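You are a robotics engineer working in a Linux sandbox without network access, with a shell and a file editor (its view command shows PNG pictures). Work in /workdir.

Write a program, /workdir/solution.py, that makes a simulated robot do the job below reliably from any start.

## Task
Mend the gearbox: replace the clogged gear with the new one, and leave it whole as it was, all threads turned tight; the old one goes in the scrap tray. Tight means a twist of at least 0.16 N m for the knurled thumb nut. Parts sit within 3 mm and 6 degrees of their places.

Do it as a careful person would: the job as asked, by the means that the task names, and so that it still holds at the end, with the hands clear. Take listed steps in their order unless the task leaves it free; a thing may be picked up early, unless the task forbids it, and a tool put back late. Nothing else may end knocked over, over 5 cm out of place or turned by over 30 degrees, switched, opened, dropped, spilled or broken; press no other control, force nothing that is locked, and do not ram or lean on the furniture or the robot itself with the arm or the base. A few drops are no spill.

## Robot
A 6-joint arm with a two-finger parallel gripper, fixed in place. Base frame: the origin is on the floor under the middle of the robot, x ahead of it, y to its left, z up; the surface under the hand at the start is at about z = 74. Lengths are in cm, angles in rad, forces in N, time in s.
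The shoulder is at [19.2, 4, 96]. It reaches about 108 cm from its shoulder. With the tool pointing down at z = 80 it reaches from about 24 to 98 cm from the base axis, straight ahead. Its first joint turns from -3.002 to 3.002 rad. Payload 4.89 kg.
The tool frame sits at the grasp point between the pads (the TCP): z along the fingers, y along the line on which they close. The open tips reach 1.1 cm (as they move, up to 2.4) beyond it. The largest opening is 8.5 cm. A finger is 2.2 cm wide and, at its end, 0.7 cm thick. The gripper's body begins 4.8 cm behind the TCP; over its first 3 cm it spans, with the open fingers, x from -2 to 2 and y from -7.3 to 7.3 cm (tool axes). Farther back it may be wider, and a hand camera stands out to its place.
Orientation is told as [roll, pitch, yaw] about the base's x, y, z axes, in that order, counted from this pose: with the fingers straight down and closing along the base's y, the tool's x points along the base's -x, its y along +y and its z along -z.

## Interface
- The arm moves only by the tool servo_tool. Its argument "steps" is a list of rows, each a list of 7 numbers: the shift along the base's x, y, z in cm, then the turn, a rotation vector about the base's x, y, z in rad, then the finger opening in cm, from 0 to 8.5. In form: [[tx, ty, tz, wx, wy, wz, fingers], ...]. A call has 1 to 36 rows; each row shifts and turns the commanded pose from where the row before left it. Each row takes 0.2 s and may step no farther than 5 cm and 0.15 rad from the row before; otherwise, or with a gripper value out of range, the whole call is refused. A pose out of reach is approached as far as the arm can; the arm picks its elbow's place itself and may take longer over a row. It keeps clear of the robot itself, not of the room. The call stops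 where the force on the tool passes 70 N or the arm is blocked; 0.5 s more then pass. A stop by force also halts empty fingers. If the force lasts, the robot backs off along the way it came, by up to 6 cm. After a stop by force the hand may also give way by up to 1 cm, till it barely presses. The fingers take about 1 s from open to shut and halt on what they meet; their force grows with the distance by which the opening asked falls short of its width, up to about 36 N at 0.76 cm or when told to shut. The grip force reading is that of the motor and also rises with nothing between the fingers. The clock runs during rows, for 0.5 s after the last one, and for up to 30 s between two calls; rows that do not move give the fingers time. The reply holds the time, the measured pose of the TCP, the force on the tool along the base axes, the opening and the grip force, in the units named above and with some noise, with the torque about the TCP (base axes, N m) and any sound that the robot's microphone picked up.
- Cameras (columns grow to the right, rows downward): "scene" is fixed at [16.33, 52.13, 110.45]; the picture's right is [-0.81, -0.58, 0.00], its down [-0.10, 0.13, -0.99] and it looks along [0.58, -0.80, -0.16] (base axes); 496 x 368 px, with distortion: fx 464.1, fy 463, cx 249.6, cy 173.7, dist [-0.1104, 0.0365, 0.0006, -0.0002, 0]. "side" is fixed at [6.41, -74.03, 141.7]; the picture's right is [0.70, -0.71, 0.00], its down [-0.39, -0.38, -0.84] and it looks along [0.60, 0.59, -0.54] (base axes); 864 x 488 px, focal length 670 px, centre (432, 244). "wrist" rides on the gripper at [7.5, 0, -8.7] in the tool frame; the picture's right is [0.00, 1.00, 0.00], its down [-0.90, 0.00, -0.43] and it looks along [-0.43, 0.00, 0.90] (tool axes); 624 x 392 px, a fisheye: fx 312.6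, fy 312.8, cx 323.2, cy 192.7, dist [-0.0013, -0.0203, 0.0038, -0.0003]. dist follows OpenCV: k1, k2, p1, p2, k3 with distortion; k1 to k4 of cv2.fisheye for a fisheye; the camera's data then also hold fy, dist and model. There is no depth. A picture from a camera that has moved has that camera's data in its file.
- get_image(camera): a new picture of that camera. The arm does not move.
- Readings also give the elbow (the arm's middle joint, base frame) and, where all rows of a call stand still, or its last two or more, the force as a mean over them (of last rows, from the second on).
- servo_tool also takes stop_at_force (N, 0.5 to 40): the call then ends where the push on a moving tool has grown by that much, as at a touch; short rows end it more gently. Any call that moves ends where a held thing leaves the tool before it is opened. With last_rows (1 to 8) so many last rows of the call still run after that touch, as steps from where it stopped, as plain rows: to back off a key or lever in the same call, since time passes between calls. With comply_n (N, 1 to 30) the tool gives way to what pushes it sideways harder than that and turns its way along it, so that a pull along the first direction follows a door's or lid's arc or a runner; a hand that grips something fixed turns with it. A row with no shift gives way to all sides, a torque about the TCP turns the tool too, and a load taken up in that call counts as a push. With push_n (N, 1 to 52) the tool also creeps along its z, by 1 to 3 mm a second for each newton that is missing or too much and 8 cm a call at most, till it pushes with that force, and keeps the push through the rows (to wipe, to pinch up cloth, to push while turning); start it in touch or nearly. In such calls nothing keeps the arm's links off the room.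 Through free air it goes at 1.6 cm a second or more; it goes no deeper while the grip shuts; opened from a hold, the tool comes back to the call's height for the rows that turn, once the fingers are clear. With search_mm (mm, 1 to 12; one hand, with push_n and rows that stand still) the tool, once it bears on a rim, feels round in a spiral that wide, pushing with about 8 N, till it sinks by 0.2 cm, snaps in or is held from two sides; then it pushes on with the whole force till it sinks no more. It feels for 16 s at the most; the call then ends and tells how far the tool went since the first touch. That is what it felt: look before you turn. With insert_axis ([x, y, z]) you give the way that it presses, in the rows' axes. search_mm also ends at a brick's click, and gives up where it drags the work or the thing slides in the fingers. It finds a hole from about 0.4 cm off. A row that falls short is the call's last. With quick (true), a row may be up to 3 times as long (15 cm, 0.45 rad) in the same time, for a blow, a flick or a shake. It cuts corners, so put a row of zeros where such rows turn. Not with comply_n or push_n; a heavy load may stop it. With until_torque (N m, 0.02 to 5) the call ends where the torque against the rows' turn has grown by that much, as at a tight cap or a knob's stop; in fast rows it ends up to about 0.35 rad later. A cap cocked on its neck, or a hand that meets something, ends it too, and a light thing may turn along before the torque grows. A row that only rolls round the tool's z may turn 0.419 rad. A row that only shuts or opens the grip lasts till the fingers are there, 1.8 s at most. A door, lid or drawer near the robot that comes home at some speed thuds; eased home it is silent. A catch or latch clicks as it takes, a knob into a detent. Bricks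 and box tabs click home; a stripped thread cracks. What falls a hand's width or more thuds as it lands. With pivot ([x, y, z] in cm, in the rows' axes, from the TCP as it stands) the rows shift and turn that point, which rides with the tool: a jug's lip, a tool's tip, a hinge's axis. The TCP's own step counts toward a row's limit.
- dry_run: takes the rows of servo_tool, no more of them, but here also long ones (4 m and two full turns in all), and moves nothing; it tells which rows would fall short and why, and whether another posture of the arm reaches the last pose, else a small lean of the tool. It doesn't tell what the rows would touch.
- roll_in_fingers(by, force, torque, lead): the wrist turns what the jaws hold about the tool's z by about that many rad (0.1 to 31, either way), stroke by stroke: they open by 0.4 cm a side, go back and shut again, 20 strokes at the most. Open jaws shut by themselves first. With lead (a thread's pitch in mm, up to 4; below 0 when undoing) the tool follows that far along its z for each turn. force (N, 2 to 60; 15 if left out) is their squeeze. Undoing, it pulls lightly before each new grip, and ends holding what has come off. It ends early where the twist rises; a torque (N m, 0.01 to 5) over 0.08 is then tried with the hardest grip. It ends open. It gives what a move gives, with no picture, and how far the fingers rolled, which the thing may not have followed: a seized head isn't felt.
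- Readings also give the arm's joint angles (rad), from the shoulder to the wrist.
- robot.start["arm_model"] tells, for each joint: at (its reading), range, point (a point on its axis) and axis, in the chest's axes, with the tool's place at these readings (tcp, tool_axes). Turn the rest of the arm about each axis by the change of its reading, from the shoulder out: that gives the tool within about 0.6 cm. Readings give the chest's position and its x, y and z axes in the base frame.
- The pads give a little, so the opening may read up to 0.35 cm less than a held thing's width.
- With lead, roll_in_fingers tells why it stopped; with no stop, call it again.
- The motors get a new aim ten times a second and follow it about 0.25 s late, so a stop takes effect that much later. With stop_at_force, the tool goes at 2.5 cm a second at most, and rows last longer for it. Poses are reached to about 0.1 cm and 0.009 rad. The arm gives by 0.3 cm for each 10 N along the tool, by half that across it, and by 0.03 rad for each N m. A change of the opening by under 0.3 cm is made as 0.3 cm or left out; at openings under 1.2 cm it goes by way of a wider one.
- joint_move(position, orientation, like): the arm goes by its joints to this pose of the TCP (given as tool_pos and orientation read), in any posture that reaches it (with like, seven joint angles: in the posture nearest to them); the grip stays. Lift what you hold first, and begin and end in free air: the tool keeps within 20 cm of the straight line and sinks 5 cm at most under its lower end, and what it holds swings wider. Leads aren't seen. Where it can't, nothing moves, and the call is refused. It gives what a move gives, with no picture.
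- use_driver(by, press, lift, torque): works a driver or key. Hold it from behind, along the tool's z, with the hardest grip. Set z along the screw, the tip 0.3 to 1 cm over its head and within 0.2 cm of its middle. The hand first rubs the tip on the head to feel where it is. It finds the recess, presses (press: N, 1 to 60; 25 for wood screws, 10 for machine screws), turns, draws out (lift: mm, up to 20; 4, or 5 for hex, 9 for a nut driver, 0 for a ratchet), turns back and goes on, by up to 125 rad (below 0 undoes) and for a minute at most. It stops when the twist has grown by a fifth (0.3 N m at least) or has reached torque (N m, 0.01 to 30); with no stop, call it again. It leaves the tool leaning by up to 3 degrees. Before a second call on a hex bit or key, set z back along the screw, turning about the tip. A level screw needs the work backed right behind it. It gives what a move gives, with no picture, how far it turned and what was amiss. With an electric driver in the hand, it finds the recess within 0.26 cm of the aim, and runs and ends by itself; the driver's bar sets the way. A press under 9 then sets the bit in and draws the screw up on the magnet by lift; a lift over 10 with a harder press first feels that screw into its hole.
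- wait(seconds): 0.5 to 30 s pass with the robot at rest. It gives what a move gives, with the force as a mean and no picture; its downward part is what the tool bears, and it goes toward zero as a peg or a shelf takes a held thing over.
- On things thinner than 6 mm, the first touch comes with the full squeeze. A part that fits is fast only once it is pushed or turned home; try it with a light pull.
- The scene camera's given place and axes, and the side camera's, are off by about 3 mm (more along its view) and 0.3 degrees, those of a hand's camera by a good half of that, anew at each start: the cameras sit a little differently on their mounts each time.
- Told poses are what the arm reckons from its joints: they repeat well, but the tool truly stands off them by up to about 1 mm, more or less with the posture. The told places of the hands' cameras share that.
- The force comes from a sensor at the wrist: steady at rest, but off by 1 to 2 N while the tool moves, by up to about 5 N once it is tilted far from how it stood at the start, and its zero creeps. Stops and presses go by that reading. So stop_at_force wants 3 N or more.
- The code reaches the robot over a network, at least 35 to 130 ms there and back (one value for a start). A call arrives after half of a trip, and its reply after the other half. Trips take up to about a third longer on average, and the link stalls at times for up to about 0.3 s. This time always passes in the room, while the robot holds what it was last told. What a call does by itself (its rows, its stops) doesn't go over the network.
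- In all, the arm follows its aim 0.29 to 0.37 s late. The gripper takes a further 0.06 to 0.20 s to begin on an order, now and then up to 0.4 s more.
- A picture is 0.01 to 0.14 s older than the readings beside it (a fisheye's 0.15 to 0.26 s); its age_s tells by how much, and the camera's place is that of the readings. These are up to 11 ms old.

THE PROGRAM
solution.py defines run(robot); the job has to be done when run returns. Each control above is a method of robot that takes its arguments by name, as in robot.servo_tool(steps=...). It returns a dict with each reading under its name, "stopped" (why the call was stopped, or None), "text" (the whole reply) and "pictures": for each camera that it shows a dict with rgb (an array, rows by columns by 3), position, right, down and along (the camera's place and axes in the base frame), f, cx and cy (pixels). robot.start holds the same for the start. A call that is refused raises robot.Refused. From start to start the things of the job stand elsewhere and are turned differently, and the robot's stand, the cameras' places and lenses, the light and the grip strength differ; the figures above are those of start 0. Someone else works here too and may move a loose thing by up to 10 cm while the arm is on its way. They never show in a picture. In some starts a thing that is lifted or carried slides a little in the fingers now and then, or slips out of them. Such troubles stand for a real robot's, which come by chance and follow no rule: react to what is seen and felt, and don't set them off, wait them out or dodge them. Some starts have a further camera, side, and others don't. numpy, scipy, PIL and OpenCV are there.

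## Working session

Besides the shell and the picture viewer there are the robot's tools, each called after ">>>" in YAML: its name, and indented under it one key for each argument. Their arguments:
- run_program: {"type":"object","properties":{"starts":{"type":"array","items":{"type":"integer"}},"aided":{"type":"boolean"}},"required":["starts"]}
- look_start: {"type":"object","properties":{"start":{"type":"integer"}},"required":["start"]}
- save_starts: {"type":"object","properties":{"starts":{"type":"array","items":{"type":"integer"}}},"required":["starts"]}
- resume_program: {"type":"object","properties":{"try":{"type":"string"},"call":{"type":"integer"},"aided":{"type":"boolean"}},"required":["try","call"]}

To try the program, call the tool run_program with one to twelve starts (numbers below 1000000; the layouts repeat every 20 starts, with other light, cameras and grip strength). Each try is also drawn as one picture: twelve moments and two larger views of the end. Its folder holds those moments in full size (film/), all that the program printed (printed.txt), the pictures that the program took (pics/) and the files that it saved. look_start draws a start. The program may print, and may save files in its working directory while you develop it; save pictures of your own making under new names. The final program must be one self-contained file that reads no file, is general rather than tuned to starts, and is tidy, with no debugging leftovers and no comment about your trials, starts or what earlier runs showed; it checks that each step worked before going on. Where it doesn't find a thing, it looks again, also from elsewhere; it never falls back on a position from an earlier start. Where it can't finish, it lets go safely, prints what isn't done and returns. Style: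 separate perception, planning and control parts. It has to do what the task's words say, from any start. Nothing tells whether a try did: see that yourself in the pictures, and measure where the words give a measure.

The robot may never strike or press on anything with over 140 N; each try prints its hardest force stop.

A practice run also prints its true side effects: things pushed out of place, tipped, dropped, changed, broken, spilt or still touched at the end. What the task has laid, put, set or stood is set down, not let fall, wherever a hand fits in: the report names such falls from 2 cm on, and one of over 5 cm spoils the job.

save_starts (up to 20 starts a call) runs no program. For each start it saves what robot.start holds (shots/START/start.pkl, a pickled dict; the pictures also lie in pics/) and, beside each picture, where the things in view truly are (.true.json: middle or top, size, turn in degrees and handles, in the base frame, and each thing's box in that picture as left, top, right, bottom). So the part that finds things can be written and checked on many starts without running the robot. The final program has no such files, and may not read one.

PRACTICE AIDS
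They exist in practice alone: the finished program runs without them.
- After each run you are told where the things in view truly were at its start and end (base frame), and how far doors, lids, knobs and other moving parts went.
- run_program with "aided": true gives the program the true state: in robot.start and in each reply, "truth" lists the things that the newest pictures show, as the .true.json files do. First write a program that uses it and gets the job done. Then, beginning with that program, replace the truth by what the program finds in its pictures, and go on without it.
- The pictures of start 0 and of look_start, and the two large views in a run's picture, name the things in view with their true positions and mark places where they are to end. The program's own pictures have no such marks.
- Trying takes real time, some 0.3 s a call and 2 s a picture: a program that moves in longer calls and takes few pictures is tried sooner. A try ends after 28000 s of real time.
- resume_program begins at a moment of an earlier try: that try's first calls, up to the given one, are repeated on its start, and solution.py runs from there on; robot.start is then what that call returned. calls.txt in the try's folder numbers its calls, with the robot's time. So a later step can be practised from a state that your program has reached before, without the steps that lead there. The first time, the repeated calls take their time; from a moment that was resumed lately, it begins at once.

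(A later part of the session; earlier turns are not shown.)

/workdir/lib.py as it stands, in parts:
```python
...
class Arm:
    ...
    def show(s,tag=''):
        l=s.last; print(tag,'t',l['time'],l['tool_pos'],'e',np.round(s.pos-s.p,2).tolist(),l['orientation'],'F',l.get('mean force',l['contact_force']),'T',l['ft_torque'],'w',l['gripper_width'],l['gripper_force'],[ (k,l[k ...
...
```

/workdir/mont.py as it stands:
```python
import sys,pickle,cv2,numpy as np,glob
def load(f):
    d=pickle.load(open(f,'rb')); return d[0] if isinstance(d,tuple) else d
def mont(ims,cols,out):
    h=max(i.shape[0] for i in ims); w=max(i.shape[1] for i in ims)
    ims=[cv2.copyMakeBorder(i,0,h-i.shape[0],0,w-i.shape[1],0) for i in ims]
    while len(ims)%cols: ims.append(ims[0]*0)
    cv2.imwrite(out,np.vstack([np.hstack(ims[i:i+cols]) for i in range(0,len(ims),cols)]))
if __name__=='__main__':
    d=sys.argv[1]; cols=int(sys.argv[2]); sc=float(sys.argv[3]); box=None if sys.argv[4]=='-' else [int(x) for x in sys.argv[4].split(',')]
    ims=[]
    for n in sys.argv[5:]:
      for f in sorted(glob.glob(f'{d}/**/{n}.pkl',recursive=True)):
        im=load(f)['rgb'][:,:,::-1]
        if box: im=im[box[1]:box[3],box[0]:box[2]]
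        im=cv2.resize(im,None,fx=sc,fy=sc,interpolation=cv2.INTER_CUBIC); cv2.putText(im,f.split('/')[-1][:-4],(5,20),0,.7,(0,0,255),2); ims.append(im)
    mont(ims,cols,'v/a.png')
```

```bash
cd /workdir
mkdir -p src; cat > src/a_models.py <<'E'
"""Mends the extruder gearbox: strips it, swaps the clogged gear and builds it up again.

Lengths are in cm, angles in rad, forces in N. A pose is a 4 x 4 matrix in the base frame.
"""
from collections import namedtuple

import cv2
import numpy as np
from scipy import ndimage
from scipy.optimize import least_squares
from scipy.spatial.transform import Rotation


# ======================================================================================
# Geometry and the shapes of the things
# ======================================================================================

def pose_of(position=(0, 0, 0), turn=(0, 0, 0)):
    """The pose with this position and this rotation vector."""
    pose = np.eye(4)
    pose[:3, :3] = Rotation.from_rotvec(np.array(turn, float)).as_matrix()
    pose[:3, 3] = position
    return pose


def level_pose(x, y, z, yaw=0.0):
    return pose_of((x, y, z), (0, 0, yaw))


def shifted(pose, shift):
    return pose_of(shift) @ pose


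def raised(pose, height):
    return shifted(pose, (0, 0, height))


def nudged(pose, shift, turn):
    """The pose shifted, and turned about its own origin, along the base's axes."""
    result = pose_of(pose[:3, 3] + shift, turn)
    result[:3, :3] = result[:3, :3] @ pose[:3, :3]
    return result


def inverse(pose):
    return np.linalg.inv(pose)


def transform(pose, points):
    return np.asarray(points, float) @ pose[:3, :3].T + pose[:3, 3]


def turn_between(start, end):
    return Rotation.from_matrix(end[:3, :3] @ start[:3, :3].T).as_rotvec()


def yaw_of(pose):
    return np.arctan2(pose[1, 0], pose[0, 0])


def tilt_of(pose):
    return np.arccos(np.clip(pose[2, 2], -1, 1))


def wrap(angle, period=2 * np.pi):
    return (angle + period / 2) % period - period / 2


def length(vector):
    return float(np.linalg.norm(vector))


TABLE, HAND, BORE, GREEN, ORANGE, BLACK, BRASS, RED, CLOGGED, WHITE, SILVER, STEEL = range(12)

Solid = namedtuple("Solid", "round x y half_x half_y bottom top paint sharp")


def box(x, y, half_x, half_y, bottom, top, paint, sharp=True):
    return Solid(False, x, y, half_x, half_y, bottom, top, paint, sharp)


def cylinder(x, y, radius, bottom, top, paint, sharp=True):
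    return Solid(True, x, y, radius, radius, bottom, top, paint, sharp)


def circle_points(x, y, z, radius, spacing):
    angle = np.linspace(0, 2 * np.pi, max(20, int(2 * np.pi * radius / spacing)), endpoint=False)
    cos, sin, zero = np.cos(angle), np.sin(angle), np.zeros_like(angle)
    return np.c_[x + radius * cos, y + radius * sin, z + zero, -sin, cos, zero]


def line_points(start, end, spacing):
    start, span = np.array(start, float), np.subtract(end, start)
    count = max(1, int(length(span) / spacing))
    share = (np.arange(count)[:, None] + 1) / (count + 1)
    return np.c_[start + share * span, np.tile(span / length(span), (count, 1))]


def circle_crossing(origin, rays, x, y, radius):
    """Where each ray enters and leaves each endless upright cylinder."""
    dx, dy = origin[0] - x, origin[1] - y
    square = rays[:, :1] ** 2 + rays[:, 1:2] ** 2
    middle = -(rays[:, :1] * dx + rays[:, 1:2] * dy) / square
    gap = middle ** 2 - (dx ** 2 + dy ** 2 - radius ** 2) / square
    half = np.where(gap > 0, np.sqrt(np.abs(gap)), -1e6)
    return middle - half, middle + half


class Shape:
    """A union of boxes and upright cylinders, with upright bores (x, y, radius) through it."""

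    EDGE_SPACING = 0.16

    def __init__(self, solids, bores=()):
        self.solids, self.bores = solids, np.array(bores, float).reshape(-1, 3)
        self.low = np.array([(s.x - s.half_x, s.y - s.half_y, s.bottom) for s in solids])
        self.high = np.array([(s.x + s.half_x, s.y + s.half_y, s.top) for s in solids])
        self.round = np.array([s.round for s in solids])
        self.paints = np.array([s.paint for s in solids])
        self.centre = (self.low.min(0) + self.high.max(0)) / 2
        self.size = self.high.max(0) - self.low.min(0)
        self._edges = None

    def distances(self, points):
        """The signed distance of each point from each solid."""
        offset = np.abs(points[:, None] - (self.low + self.high) / 2)
        half = (self.high - self.low) / 2
        beyond = offset - half
        radial = np.hypot(offset[..., 0], offset[..., 1]) - half[:, 0]
        beyond[:, self.round, :2] = np.stack([radial, np.full_like(radial, -1e3)], -1)[:, self.round]
        return np.linalg.norm(np.maximum(beyond, 0), axis=2) + np.minimum(beyond.max(2), 0)

    def edges_of(self, s):
        """Points and tangents along the edges of one solid."""
        step = self.EDGE_SPACING
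        if s.round:
            return np.vstack([circle_points(s.x, s.y, z, s.half_x, step) for z in (s.bottom, s.top)])
        corners = [(s.x + i * s.half_x, s.y + j * s.half_y)
                   for i, j in ((-1, -1), (1, -1), (1, 1), (-1, 1))]
        lines = []
        for first, second in zip(corners, corners[1:] + corners[:1]):
            lines += [line_points((*first, z), (*second, z), step) for z in (s.bottom, s.top)]
            lines.append(line_points((*first, s.bottom), (*first, s.top), step))
        return np.vstack(lines)

    def exposed(self, edges, index):
        """Those edge points of a solid that no other solid covers."""
        others = np.delete(self.distances(edges[:, :3]), index, axis=1)
        return edges[(others > -0.01).all(1)]

    @property
    def edges(self):
        """Points and tangents along all sharp edges."""
        if self._edges is None:
            found = [self.exposed(self.edges_of(s), i) for i, s in enumerate(self.solids) if s.sharp]
            for x, y, radius in self.bores:
                pierced = [s for s in self.solids
                           if abs(x - s.x) < s.half_x and abs(y - s.y) < s.half_y]
                for z in (min(s.bottom for s in pierced), max(s.top for s in pierced)):
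                    found.append(circle_points(x, y, z, radius, self.EDGE_SPACING / 2))
            self._edges = np.vstack(found)
        return self._edges

    def outlines(self, eye):
        """The sharp edges together with the flanks of the cylinders as seen from the eye."""
        found = [self.edges]
        for s in self.solids:
            distance = np.hypot(eye[0] - s.x, eye[1] - s.y)
            if s.round and s.sharp and distance > 1.2 * s.half_x:
                for side in (-1, 1):
                    angle = np.arctan2(eye[1] - s.y, eye[0] - s.x) + side * np.arccos(s.half_x / distance)
                    foot = (s.x + s.half_x * np.cos(angle), s.y + s.half_x * np.sin(angle))
                    found.append(line_points((*foot, s.bottom), (*foot, s.top), self.EDGE_SPACING))
        return np.vstack(found)

    def cast(self, origin, rays):
        """The depth and the paint that each ray meets first; the depth is infinite at a miss."""
        rays = np.where(np.abs(rays) < 1e-9, 1e-9, rays)
        first, second = (self.low - origin) / rays[:, None], (self.high - origin) / rays[:, None]
        near, far = np.minimum(first, second), np.maximum(first, second)
        if self.round.any():
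            middle = (self.low + self.high)[self.round] / 2
            radius = (self.high - self.low)[self.round, 0] / 2
            near[:, self.round, 0], far[:, self.round, 0] = circle_crossing(
                origin, rays, middle[:, 0], middle[:, 1], radius)
        near, far = near.max(2), far.min(2)
        paint = np.broadcast_to(self.paints, near.shape)
        for bore in self.bores:
            enter, leave = circle_crossing(origin, rays, *bore)
            inside = (near > enter) & (near < leave)
            near = np.where(inside, leave, near)
            paint = np.where(inside & (paint != BLACK), BORE, paint)
        depth = np.where((near < far) & (near > 0), near, np.inf)
        nearest = np.arange(len(rays)), depth.argmin(1)
        return depth[nearest], paint[nearest]


Body = namedtuple("Body", "shape pose")

STUD_X, STUD_TOP, SHAFT_TOP, PLATE_TOP, PINION_TOP = 4.2, 10.85, 9.2, 5.8, 8.3
STUDS = (-STUD_X, STUD_X)

FRAME = Shape(
    [box(0, 1.05, 6.05, 5.9, 0, 0.6, STEEL),
     box(0, 1.05, 4.2, 3.6, 0.6, 5.3, STEEL, sharp=False),
     box(0, 1.05, 5.2, 4.3, 5.3, PLATE_TOP, GREEN),
     cylinder(0, 3.15, 0.8, 7.2, PINION_TOP, BRASS, sharp=False),
     cylinder(0, 0, 0.25, PLATE_TOP, SHAFT_TOP, STEEL, sharp=False)]
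    + [cylinder(x, 0, 0.25, PLATE_TOP, STUD_TOP, SILVER) for x in STUDS])

NEW_GEAR = Shape([cylinder(0, 0, 0.9, 0, 1.4, BRASS)], [(0, 0, 0.28)])

OLD_GEAR = Shape([cylinder(0, 0, 0.9, 0, 1.4, CLOGGED)])

GUIDE = Shape(
    [box(x, 0, 1.72, 1.4, 0, 1.75, ORANGE) for x in (-2.88, 2.88)]
    + [cylinder(x, 0, 0.8, 0, 1.75, ORANGE) for x in STUDS]
    + [cylinder(0, 0, 1.45, 1.5, 1.75, ORANGE), box(0, -1.7, 1.15, 1.15, 1.5, 1.75, ORANGE)],
    [(-STUD_X, 0, 0.32), (0, 0, 0.35), (STUD_X, 0, 0.32)])

WHEEL = Shape(
    [cylinder(0, 0, 2.4, 0, 0.6, WHITE, sharp=False), cylinder(0, 0, 0.9, 0.6, 1.8, WHITE)],
    [(0, 0, 0.28)])

COVER = Shape(
    [box(0, 0, 3.5, 2.55, 1.9, 2.15, GREEN), box(0, 0, 1.2, 2.7, 1.2, 2.1, GREEN, sharp=False)]
    + [box(x, 0, 0.5, 1.3, 0, 2.15, GREEN) for x in (-4.1, 4.1)]
    + [cylinder(x, 0, 0.8, 0, 2.15, GREEN) for x in STUDS],
    [(x, 0, 0.32) for x in STUDS])

FAN = Shape(
    [box(0, 0, 2.0, 2.0, 0.3, 1.3, BLACK), box(0, 0, 3.7, 1.05, 0, 0.3, BLACK)]
    + [cylinder(x, 0, 1.1, 0, 0.3, BLACK) for x in STUDS],
    [(x, 0, 0.33) for x in STUDS])

NUT = Shape([cylinder(0, 0, 1.16, 1.3, 2.5, SILVER), cylinder(0, 0, 0.6, 0, 1.3, SILVER)],
            [(0, 0, 0.25)])


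def tip_reach(opening):
    """How far the fingertips reach beyond the TCP at this opening."""
    return float(np.interp(opening, [0, 2.4, 4, 5.5, 7, 8.5], [2.41, 2.39, 2.24, 1.99, 1.6, 1.07]))


def hand_shape(opening):
    """The fingers and their links in the tool frame."""
    tip, half = tip_reach(opening), opening / 2
    solids = [box(0, 0, 2.2, 7.3, -9, -4.6, HAND)]
    for side in (-1, 1):
        inner = min(half, 0.6 * half + 0.8) - 0.1
        solids += [box(0, side * (half + 0.36), 1.16, 0.42, tip - 3.9, tip + 0.05, HAND),
                   box(0, side * (half + 1.1), 1.1, 0.45, tip - 3.9, tip - 0.75, HAND),
                   box(0, side * (inner + 7.3) / 2, 2.0, (7.3 - inner) / 2, -5, tip - 3.5, HAND)]
    return Shape(solids)
E
cat > src/b_view.py <<'E'


# ======================================================================================
# Perception
# ======================================================================================

class Mount:
    """How the hand camera's true place differs from its told one: a shift and a turn."""

    def __init__(self):
        self.error = np.zeros(6)
        self.bloom = 0.0


class View:
    """One picture with its camera's geometry and, for the hand camera, the hand in it."""

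    def __init__(self, picture, mount=None, hand=None):
        self.picture, self.mount, self.hand = picture, mount or Mount(), hand
        self.told = np.eye(4)
        self.told[:3] = np.array([picture[k] for k in ("right", "down", "along", "position")]).T
        self.told[:3, :3] = Rotation.from_matrix(self.told[:3, :3]).as_matrix()
        self.rgb = np.asarray(picture["rgb"], np.float32)
        self.smooth = cv2.GaussianBlur(self.rgb, (0, 0), 0.6)
        self.focal = np.array([picture["f"], picture.get("fy", picture["f"])])
        self.middle = np.array([picture["cx"], picture["cy"]]) - 0.5
        self.angles = np.linspace(0, 1.4 if picture.get("model") == "fisheye" else 0.95, 1500)
        self.radii = np.maximum.accumulate(self._lens(self.angles))

    def _lens(self, angle):
        """The distance from the picture's middle, in focal lengths, for each angle off the axis."""
        k = self.picture.get("dist", np.zeros(5))
        if self.picture.get("model") == "fisheye":
            return angle * np.polyval([k[3], k[2], k[1], k[0], 1], angle ** 2)
        return np.tan(angle) * np.polyval([k[4], k[1], k[0], 1], np.tan(angle) ** 2)

    @property
    def pose(self):
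        return self.told @ pose_of(self.mount.error[:3], self.mount.error[3:])

    @property
    def eye(self):
        return self.pose[:3, 3]

    def project(self, points):
        pose = self.pose
        local = (np.asarray(points, float) - pose[:3, 3]) @ pose[:3, :3]
        across = np.hypot(local[..., 0], local[..., 1]) + 1e-9
        radius = np.interp(np.arctan2(across, local[..., 2]), self.angles, self.radii, right=1e3)
        return self.middle + self.focal * local[..., :2] * (radius / across)[..., None]

    def rays(self, pixels):
        flat = (np.asarray(pixels, float) - self.middle) / self.focal
        radius = np.hypot(flat[..., 0], flat[..., 1]) + 1e-9
        angle = np.interp(radius, self.radii, self.angles)
        local = np.concatenate([flat * (np.sin(angle) / radius)[..., None], np.cos(angle)[..., None]], -1)
        return local @ self.pose[:3, :3].T

    def on_level(self, pixels, height):
        """The points at this height that the pixels show."""
        rays = self.rays(pixels)
        return self.eye + rays * ((height - self.eye[2]) / np.minimum(rays[..., 2:], -1e-3))

    def shows(self, pixels, margin=6):
        """Whether the pixels lie well inside the picture and its lens circle."""
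        rows, columns = self.rgb.shape[:2]
        inside = ((pixels >= margin) & (pixels < np.array([columns, rows]) - margin)).all(-1)
        return inside & (np.linalg.norm((pixels - self.middle) / self.focal, axis=-1) < 0.96)

    def cast(self, pixels, bodies):
        """The depth, the paint and the index of the body that each pixel should show."""
        rays, eye = self.rays(pixels), self.eye
        depth, paint = np.full(len(rays), np.inf), np.full(len(rays), TABLE)
        owner = np.full(len(rays), -1)
        for index, (shape, pose) in enumerate(list(bodies) + ([self.hand] if self.hand else [])):
            centre = transform(pose, shape.centre) - eye
            close = np.flatnonzero(centre @ centre - (rays @ centre) ** 2 < shape.size @ shape.size / 4)
            if len(close):
                hit, colour = shape.cast(transform(inverse(pose), eye), rays[close] @ pose[:3, :3])
                nearer = hit < depth[close]
                close = close[nearer]
                depth[close], paint[close], owner[close] = hit[nearer], colour[nearer], index
        return depth, paint, owner


def sample(image, pixels):
    """The image's values at pixel positions, which have any shape that ends in 2."""
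    flat = pixels.reshape(-1, 2).astype(np.float32)
    padded = np.pad(flat, ((0, -len(flat) % 1000), (0, 0))).reshape(-1, 1000, 2)
    values = cv2.remap(image, padded, None, cv2.INTER_LINEAR, borderMode=cv2.BORDER_REPLICATE)
    return values.reshape(-1, *image.shape[2:])[:len(flat)].reshape(*pixels.shape[:-1], *image.shape[2:])


Contour = namedtuple("Contour", "points pixels normals")


def visible_contour(view, body, others=(), thinning=1):
    """The points of a body's edges at which two different paints should meet in the view."""
    edges = body.shape.outlines(transform(inverse(body.pose), view.eye))[::thinning]
    world = transform(body.pose, edges[:, :3])
    pixels = view.project(world)
    along = view.project(world + 0.01 * edges[:, 3:] @ body.pose[:3, :3].T) - pixels
    normals = along[:, ::-1] * (1, -1) / (np.linalg.norm(along, axis=1, keepdims=True) + 1e-12)
    keep = np.flatnonzero(view.shows(pixels))
    probes = pixels[keep] + np.array([0, -0.7, 0.7, -2.5, 2.5])[:, None, None] * normals[keep]
    depth, paint, _ = view.cast(probes.reshape(-1, 2), [body, *others])
    depth, paint = depth.reshape(5, -1), paint.reshape(5, -1)
    unhidden = depth[0] > np.linalg.norm(world[keep] - view.eye, axis=1) - 0.03
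    clean = (paint[1] != paint[2]) & (paint[1] == paint[3]) & (paint[2] == paint[4])
    keep = keep[unhidden & clean & (paint != HAND).all(0)]
    return Contour(edges[keep, :3], pixels[keep], normals[keep])


def nearest_edges(view, contour, reach):
    """For each contour point the picture's edge across it: its offset, weight and bright side."""
    steps = np.arange(-reach - 1, reach + 1.01, 0.5)
    line = contour.pixels[:, None] + steps[:, None] * contour.normals[:, None]
    sideways = contour.normals[:, None, ::-1] * (1, -1)
    profile = sum(sample(view.smooth, line + side * sideways) for side in (-1, 0, 1)) / 3
    change = profile[:, 2:] - profile[:, :-2]
    slope = np.linalg.norm(change, axis=2) / np.sqrt(3)
    before, here, after = slope[:, :-2], slope[:, 1:-1], slope[:, 2:]
    merit = np.sqrt(here) * ((here >= before) & (here > after)) * np.exp(-(steps[2:-2] / reach) ** 2)
    best = np.arange(len(merit)), merit.argmax(1)
    bend = np.minimum(before[best] - 2 * here[best] + after[best], -1e-6)
    offset = steps[2:-2][best[1]] + 0.25 * np.clip((before[best] - after[best]) / bend, -2, 2)
    weight = np.clip((here[best] - 2.5) / 8, 0, 1) * (merit[best] > 0)
    return offset, weight, np.sign(change[:, 1:-1][best].sum(1))
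E
cat > dev.py <<'E'
import pickle,glob,os,sys
for f in sorted(glob.glob('/workdir/src/[a-c]*.py')): exec(open(f).read())
from mont import mont
DOWN0=np.diag([-1.,1.,-1.,1.])
def tool_of(r):
    T=np.eye(4); T[:3,:3]=Rotation.from_euler('xyz',r['orientation']).as_matrix()@DOWN0[:3,:3]; T[:3,3]=r['tool_pos']; return T
def LV(f,mount=None):
    p,r=pickle.load(open(f,'rb')); v=View(p,mount,Body(hand_shape(r['gripper_width']),tool_of(r))); v.reading=r; v.name=f; return v
def overlay(v,bodies,others=(),s=3,box=None,pad=15):
    im=cv2.resize(v.rgb[:,:,::-1].astype(np.uint8),None,fx=s,fy=s,interpolation=cv2.INTER_CUBIC); allp=[]
    for i,b in enumerate(bodies):
        c=visible_contour(v,b,[x for j,x in enumerate(bodies) if j!=i]+list(others))
        if not len(c.points): continue
        o,w,_=nearest_edges(v,c,3); allp.append(c.pixels)
        for p,oo,ww in zip(c.pixels,o,w):
            cv2.circle(im,tuple(np.round(((p+.5)*s-.5)*4).astype(int)),4,(255,0,255) if abs(oo)<1 and ww>.3 else (0,255,255),-1,shift=2)
    if box is None and allp:
        a=np.vstack(allp); box=[*np.maximum(a.min(0)-pad,0).astype(int),*(a.max(0)+pad).astype(int)]
    if box is not None: im=im[box[1]*s:box[3]*s,box[0]*s:box[2]*s]
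    return np.ascontiguousarray(im)
E
cat > fitmodel.py <<'E'
from dev import *
import time
P=dict(bx=6.05,by0=-4.85,by1=6.95,bz=.6,px=5.2,py0=-3.25,py1=5.35,pz0=5.3,sr=.25,st=10.85,
 gr=.9,gh=1.4,gb=.28,
 ux0=1.16,ux1=4.6,uy=1.4,uh=1.75,ue=.8,ur=1.45,uax=1.15,uay=-2.85,uat=1.5,ub=.32,ubc=.35,
 wr=.9,wh=1.8,wb=.28,wd=.6,
 cx=3.5,cy=2.55,ct=1.9,ch=2.15,cp0=3.6,cp1=4.6,cpy=1.3,ce=.8,cb=.32,
 fx=2.,fy=2.,fh=1.3,fs=.3,fsy=1.05,fe=1.1,fb=.33,
 nr=1.16,n0=1.3,nh=2.5,ns=.6,nb=.25)
if os.path.exists('P.pkl'): P.update(pickle.load(open('P.pkl','rb'))[0])
def shapes(P):
    g=type('o',(),P)
    S={}
    S['frame']=Shape([box(0,(g.by0+g.by1)/2,g.bx,(g.by1-g.by0)/2,0,g.bz,STEEL),box(0,1.05,4.2,3.6,.6,5.2,STEEL,False),box(0,(g.py0+g.py1)/2,g.px,(g.py1-g.py0)/2,g.pz0,5.8,GREEN),cylinder(0,3.15,.8,7.2,8.3,BRASS,False),cylinder(0,0,.25,5.8,9.2,STEEL,False)]+[cylinder(x,0,g.sr,5.8,g.st,SILVER) for x in STUDS])
    S['new']=Shape([cylinder(0,0,g.gr,0,g.gh,BRASS)],[(0,0,g.gb)])
    S['guide']=Shape([box(s*(g.ux0+g.ux1)/2,0,(g.ux1-g.ux0)/2,g.uy,0,g.uh,ORANGE) for s in(-1,1)]+[cylinder(x,0,g.ue,0,g.uh,ORANGE) for x in STUDS]+[cylinder(0,0,g.ur,g.uat,g.uh,ORANGE),box(0,(g.uay-.55)/2,g.uax,(-g.uay-.55)/2,g.uat,g.uh,ORANGE)],[(-4.2,0,g.ub),(0,0,g.ubc),(4.2,0,g.ub)])
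    S['big']=Shape([cylinder(0,0,2.4,0,g.wd,WHITE,False),cylinder(0,0,g.wr,g.wd,g.wh,WHITE)],[(0,0,g.wb)])
    S['cover']=Shape([box(0,0,g.cx,g.cy,g.ct,g.ch,GREEN),box(0,0,1.2,2.7,1.2,2.1,GREEN,False)]+[box(s*(g.cp0+g.cp1)/2,0,(g.cp1-g.cp0)/2,g.cpy,0,g.ch,GREEN) for s in(-1,1)]+[cylinder(x,0,g.ce,0,g.ch,GREEN) for x in STUDS],[(x,0,g.cb) for x in STUDS])
    S['fan']=Shape([box(0,0,g.fx,g.fy,g.fs,g.fh,BLACK),box(0,0,3.7,g.fsy,0,g.fs,BLACK)]+[cylinder(x,0,g.fe,0,g.fs,BLACK) for x in STUDS],[(x,0,g.fb) for x in STUDS])
    S['nut']=Shape([cylinder(0,0,g.nr,g.n0,g.nh,SILVER),cylinder(0,0,g.ns,0,g.n0,SILVER)],[(0,0,g.nb)])
    return S
m=Mount()
F=lambda r,pat:[LV(f,m) for f in sorted(glob.glob(f'runs/{r:03d}_start0/{pat}.pkl'))]
# instances: name -> (shape, x,y,z,yaw, fixed to the frame)
I={'frame':['frame',63,-15,74,0],'guide':['guide',63,-15,79.8,0],'big':['big',63,-15,81.55,0],'cover':['cover',63,-15,81.55,0],'fan':['fan',63,-15,83.7,0],'n1':['nut',58.8,-15,84,0],'n2':['nut',67.2,-15,84,0],
 'guideT':['guide',63.03,1.95,74,0],'coverT':['cover',48.03,-1.02,74,0],'fanT':['fan',47.95,-11.9,74,0],'bigT':['big',48.05,8,74,0],'newT':['new',63.9,-30.5,74,0],'n2T':['nut',48,-22.03,74,0],'n1T':['nut',47.98,-28.02,74,0]}
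if os.path.exists('P.pkl'):
    _,I,m.error,m.bloom=pickle.load(open('P.pkl','rb'))
sets=[(F(3,'top91*')+F(3,'y?')+F(3,'y?b')+F(4,'n0'),['frame','guide','big','cover','fan','n1','n2']),(F(6,'fan_[013]?'),['frame','guide','big','cover','fan']),(F(6,'cover_[013]?'),['frame','guide','big','cover']),
 (F(7,'big_*'),['frame','guide','big']),(F(8,'guide_*'),['frame','guide']),(F(9,'bare_*'),['frame']),(F(9,'guideT_*'),['guideT']),(F(7,'coverT_*'),['coverT','fanT']),(F(6,'fan_left')+F(6,'fan_put'),['fanT']),
 (F(8,'bigT*')+F(8,'big_left')+F(8,'big_put'),['bigT']),(F(9,'new_*'),['newT']),(F(6,'n0put')+F(12,'nut1_at')[:0],['n2T','n1T'])]
def bodies(S,I,names): return [Body(S[I[n][0]],level_pose(*I[n][1:])) for n in names]
if __name__=='__main__':
  from scipy.spatial import cKDTree
  for it,reach in enumerate([5,3,2,2]):
    S=shapes(P); keys=list(P); inst=list(I)
    dS={k:shapes({**P,k:P[k]+1e-4}) for k in keys}
    rows=[];rhs=[];W=[]
    nP=len(keys); nI=len(inst)*3; N=nP+nI+7+2
    for vs,names in sets:
      for v in vs:
        B=bodies(S,I,names)
        for i,(b,n) in enumerate(zip(B,names)):
            c=visible_contour(v,b,B[:i]+B[i+1:])
            if len(c.points)<5: continue
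            o,w,sg=nearest_edges(v,c,reach)
            J=np.zeros((len(o),N)); f=lambda pts,pose=b.pose:((v.project(transform(pose,pts))-c.pixels)*c.normals).sum(1)/1e-4
            eye=transform(inverse(b.pose),v.eye); e0=b.shape.outlines(eye)[:,:3]; idx=cKDTree(e0).query(c.points)[1]
            for j,k in enumerate(keys):
                s2=dS[k][I[n][0]]
                if np.array_equal(s2.low,b.shape.low) and np.array_equal(s2.high,b.shape.high) and np.array_equal(s2.bores,b.shape.bores): continue
                e1=s2.outlines(eye)[:,:3]
                if len(e1)==len(e0): J[:,j]=f(e1[idx])
            for j,d in enumerate([(1e-4,0,0,0),(0,1e-4,0,0),(0,0,0,1e-4)]): J[:,nP+3*inst.index(n)+j]=f(c.points,level_pose(*(np.array(I[n][1:])+d)))
            for j in range(6):
                m.error[j]+=1e-4; J[:,nP+nI+j]=f(c.points); m.error[j]-=1e-4
            J[:,nP+nI+6]=-sg
            J[:,-2]=(c.normals[:,0]); J[:,-1]=c.normals[:,1]
            rows.append(J); rhs.append(o+sg*m.bloom); W.append(w)
    J=np.vstack(rows); r=np.concatenate(rhs); w0=np.concatenate(W); x=np.zeros(N)
    lam=np.full(N,1/.1**2*.3); lam[nP+nI+3:nP+nI+6]=1/.01**2; lam[-3:]=1; lam[-2:]=1e9
    for k in range(8):
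        e=r-J@x; w=w0/(1+(e/(.6 if it else 1.5))**2); x=np.linalg.solve((J.T*w)@J+np.diag(lam),(J.T*w)@r)
    print(it,len(r),'med',np.median(np.abs(r)),np.median(np.abs(e)),'inl',np.mean(np.abs(e)<1))
    for j,k in enumerate(keys): P[k]+=x[j]
    for j,n in enumerate(inst): I[n][1]+=x[nP+3*j]; I[n][2]+=x[nP+3*j+1]; I[n][4]+=x[nP+3*j+2]
    m.error=m.error+x[nP+nI:nP+nI+6]; m.bloom+=x[nP+nI+6]
  print({k:round(float(v),3) for k,v in P.items()}); print({n:np.round(I[n][1:],3).tolist() for n in I}); print(m.error.round(4),m.bloom)
  pickle.dump((P,I,m.error,m.bloom),open('P.pkl','wb'))
E
time python3 fitmodel.py
```

```text
Traceback (most recent call last):
  File "/workdir/fitmodel.py", line 29, in <module>
    sets=[(F(3,'top91*')+F(3,'y?')+F(3,'y?b')+F(4,'n0'),['frame','guide','big','cover','fan','n1','n2']),(F(6,'fan_[013]?'),['frame','guide','big','cover','fan']),(F(6,'cover_[013]?'),['frame','guide','big','cover']),
           ~^^^^^^^^^^^^
  File "/workdir/fitmodel.py", line 23, in <lambda>
    F=lambda r,pat:[LV(f,m) for f in sorted(glob.glob(f'runs/{r:03d}_start0/{pat}.pkl'))]
                    ~~^^^^^
  File "/workdir/dev.py", line 8, in LV
    p,r=pickle.load(open(f,'rb')); v=View(p,mount,Body(hand_shape(r['gripper_width']),tool_of(r))); v.reading=r; v.name=f; return v
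                                                                  ~^^^^^^^^^^^^^^^^^
KeyError: 'gripper_width'

real	0m0.556s
user	0m0.597s
sys	0m0.054s
```

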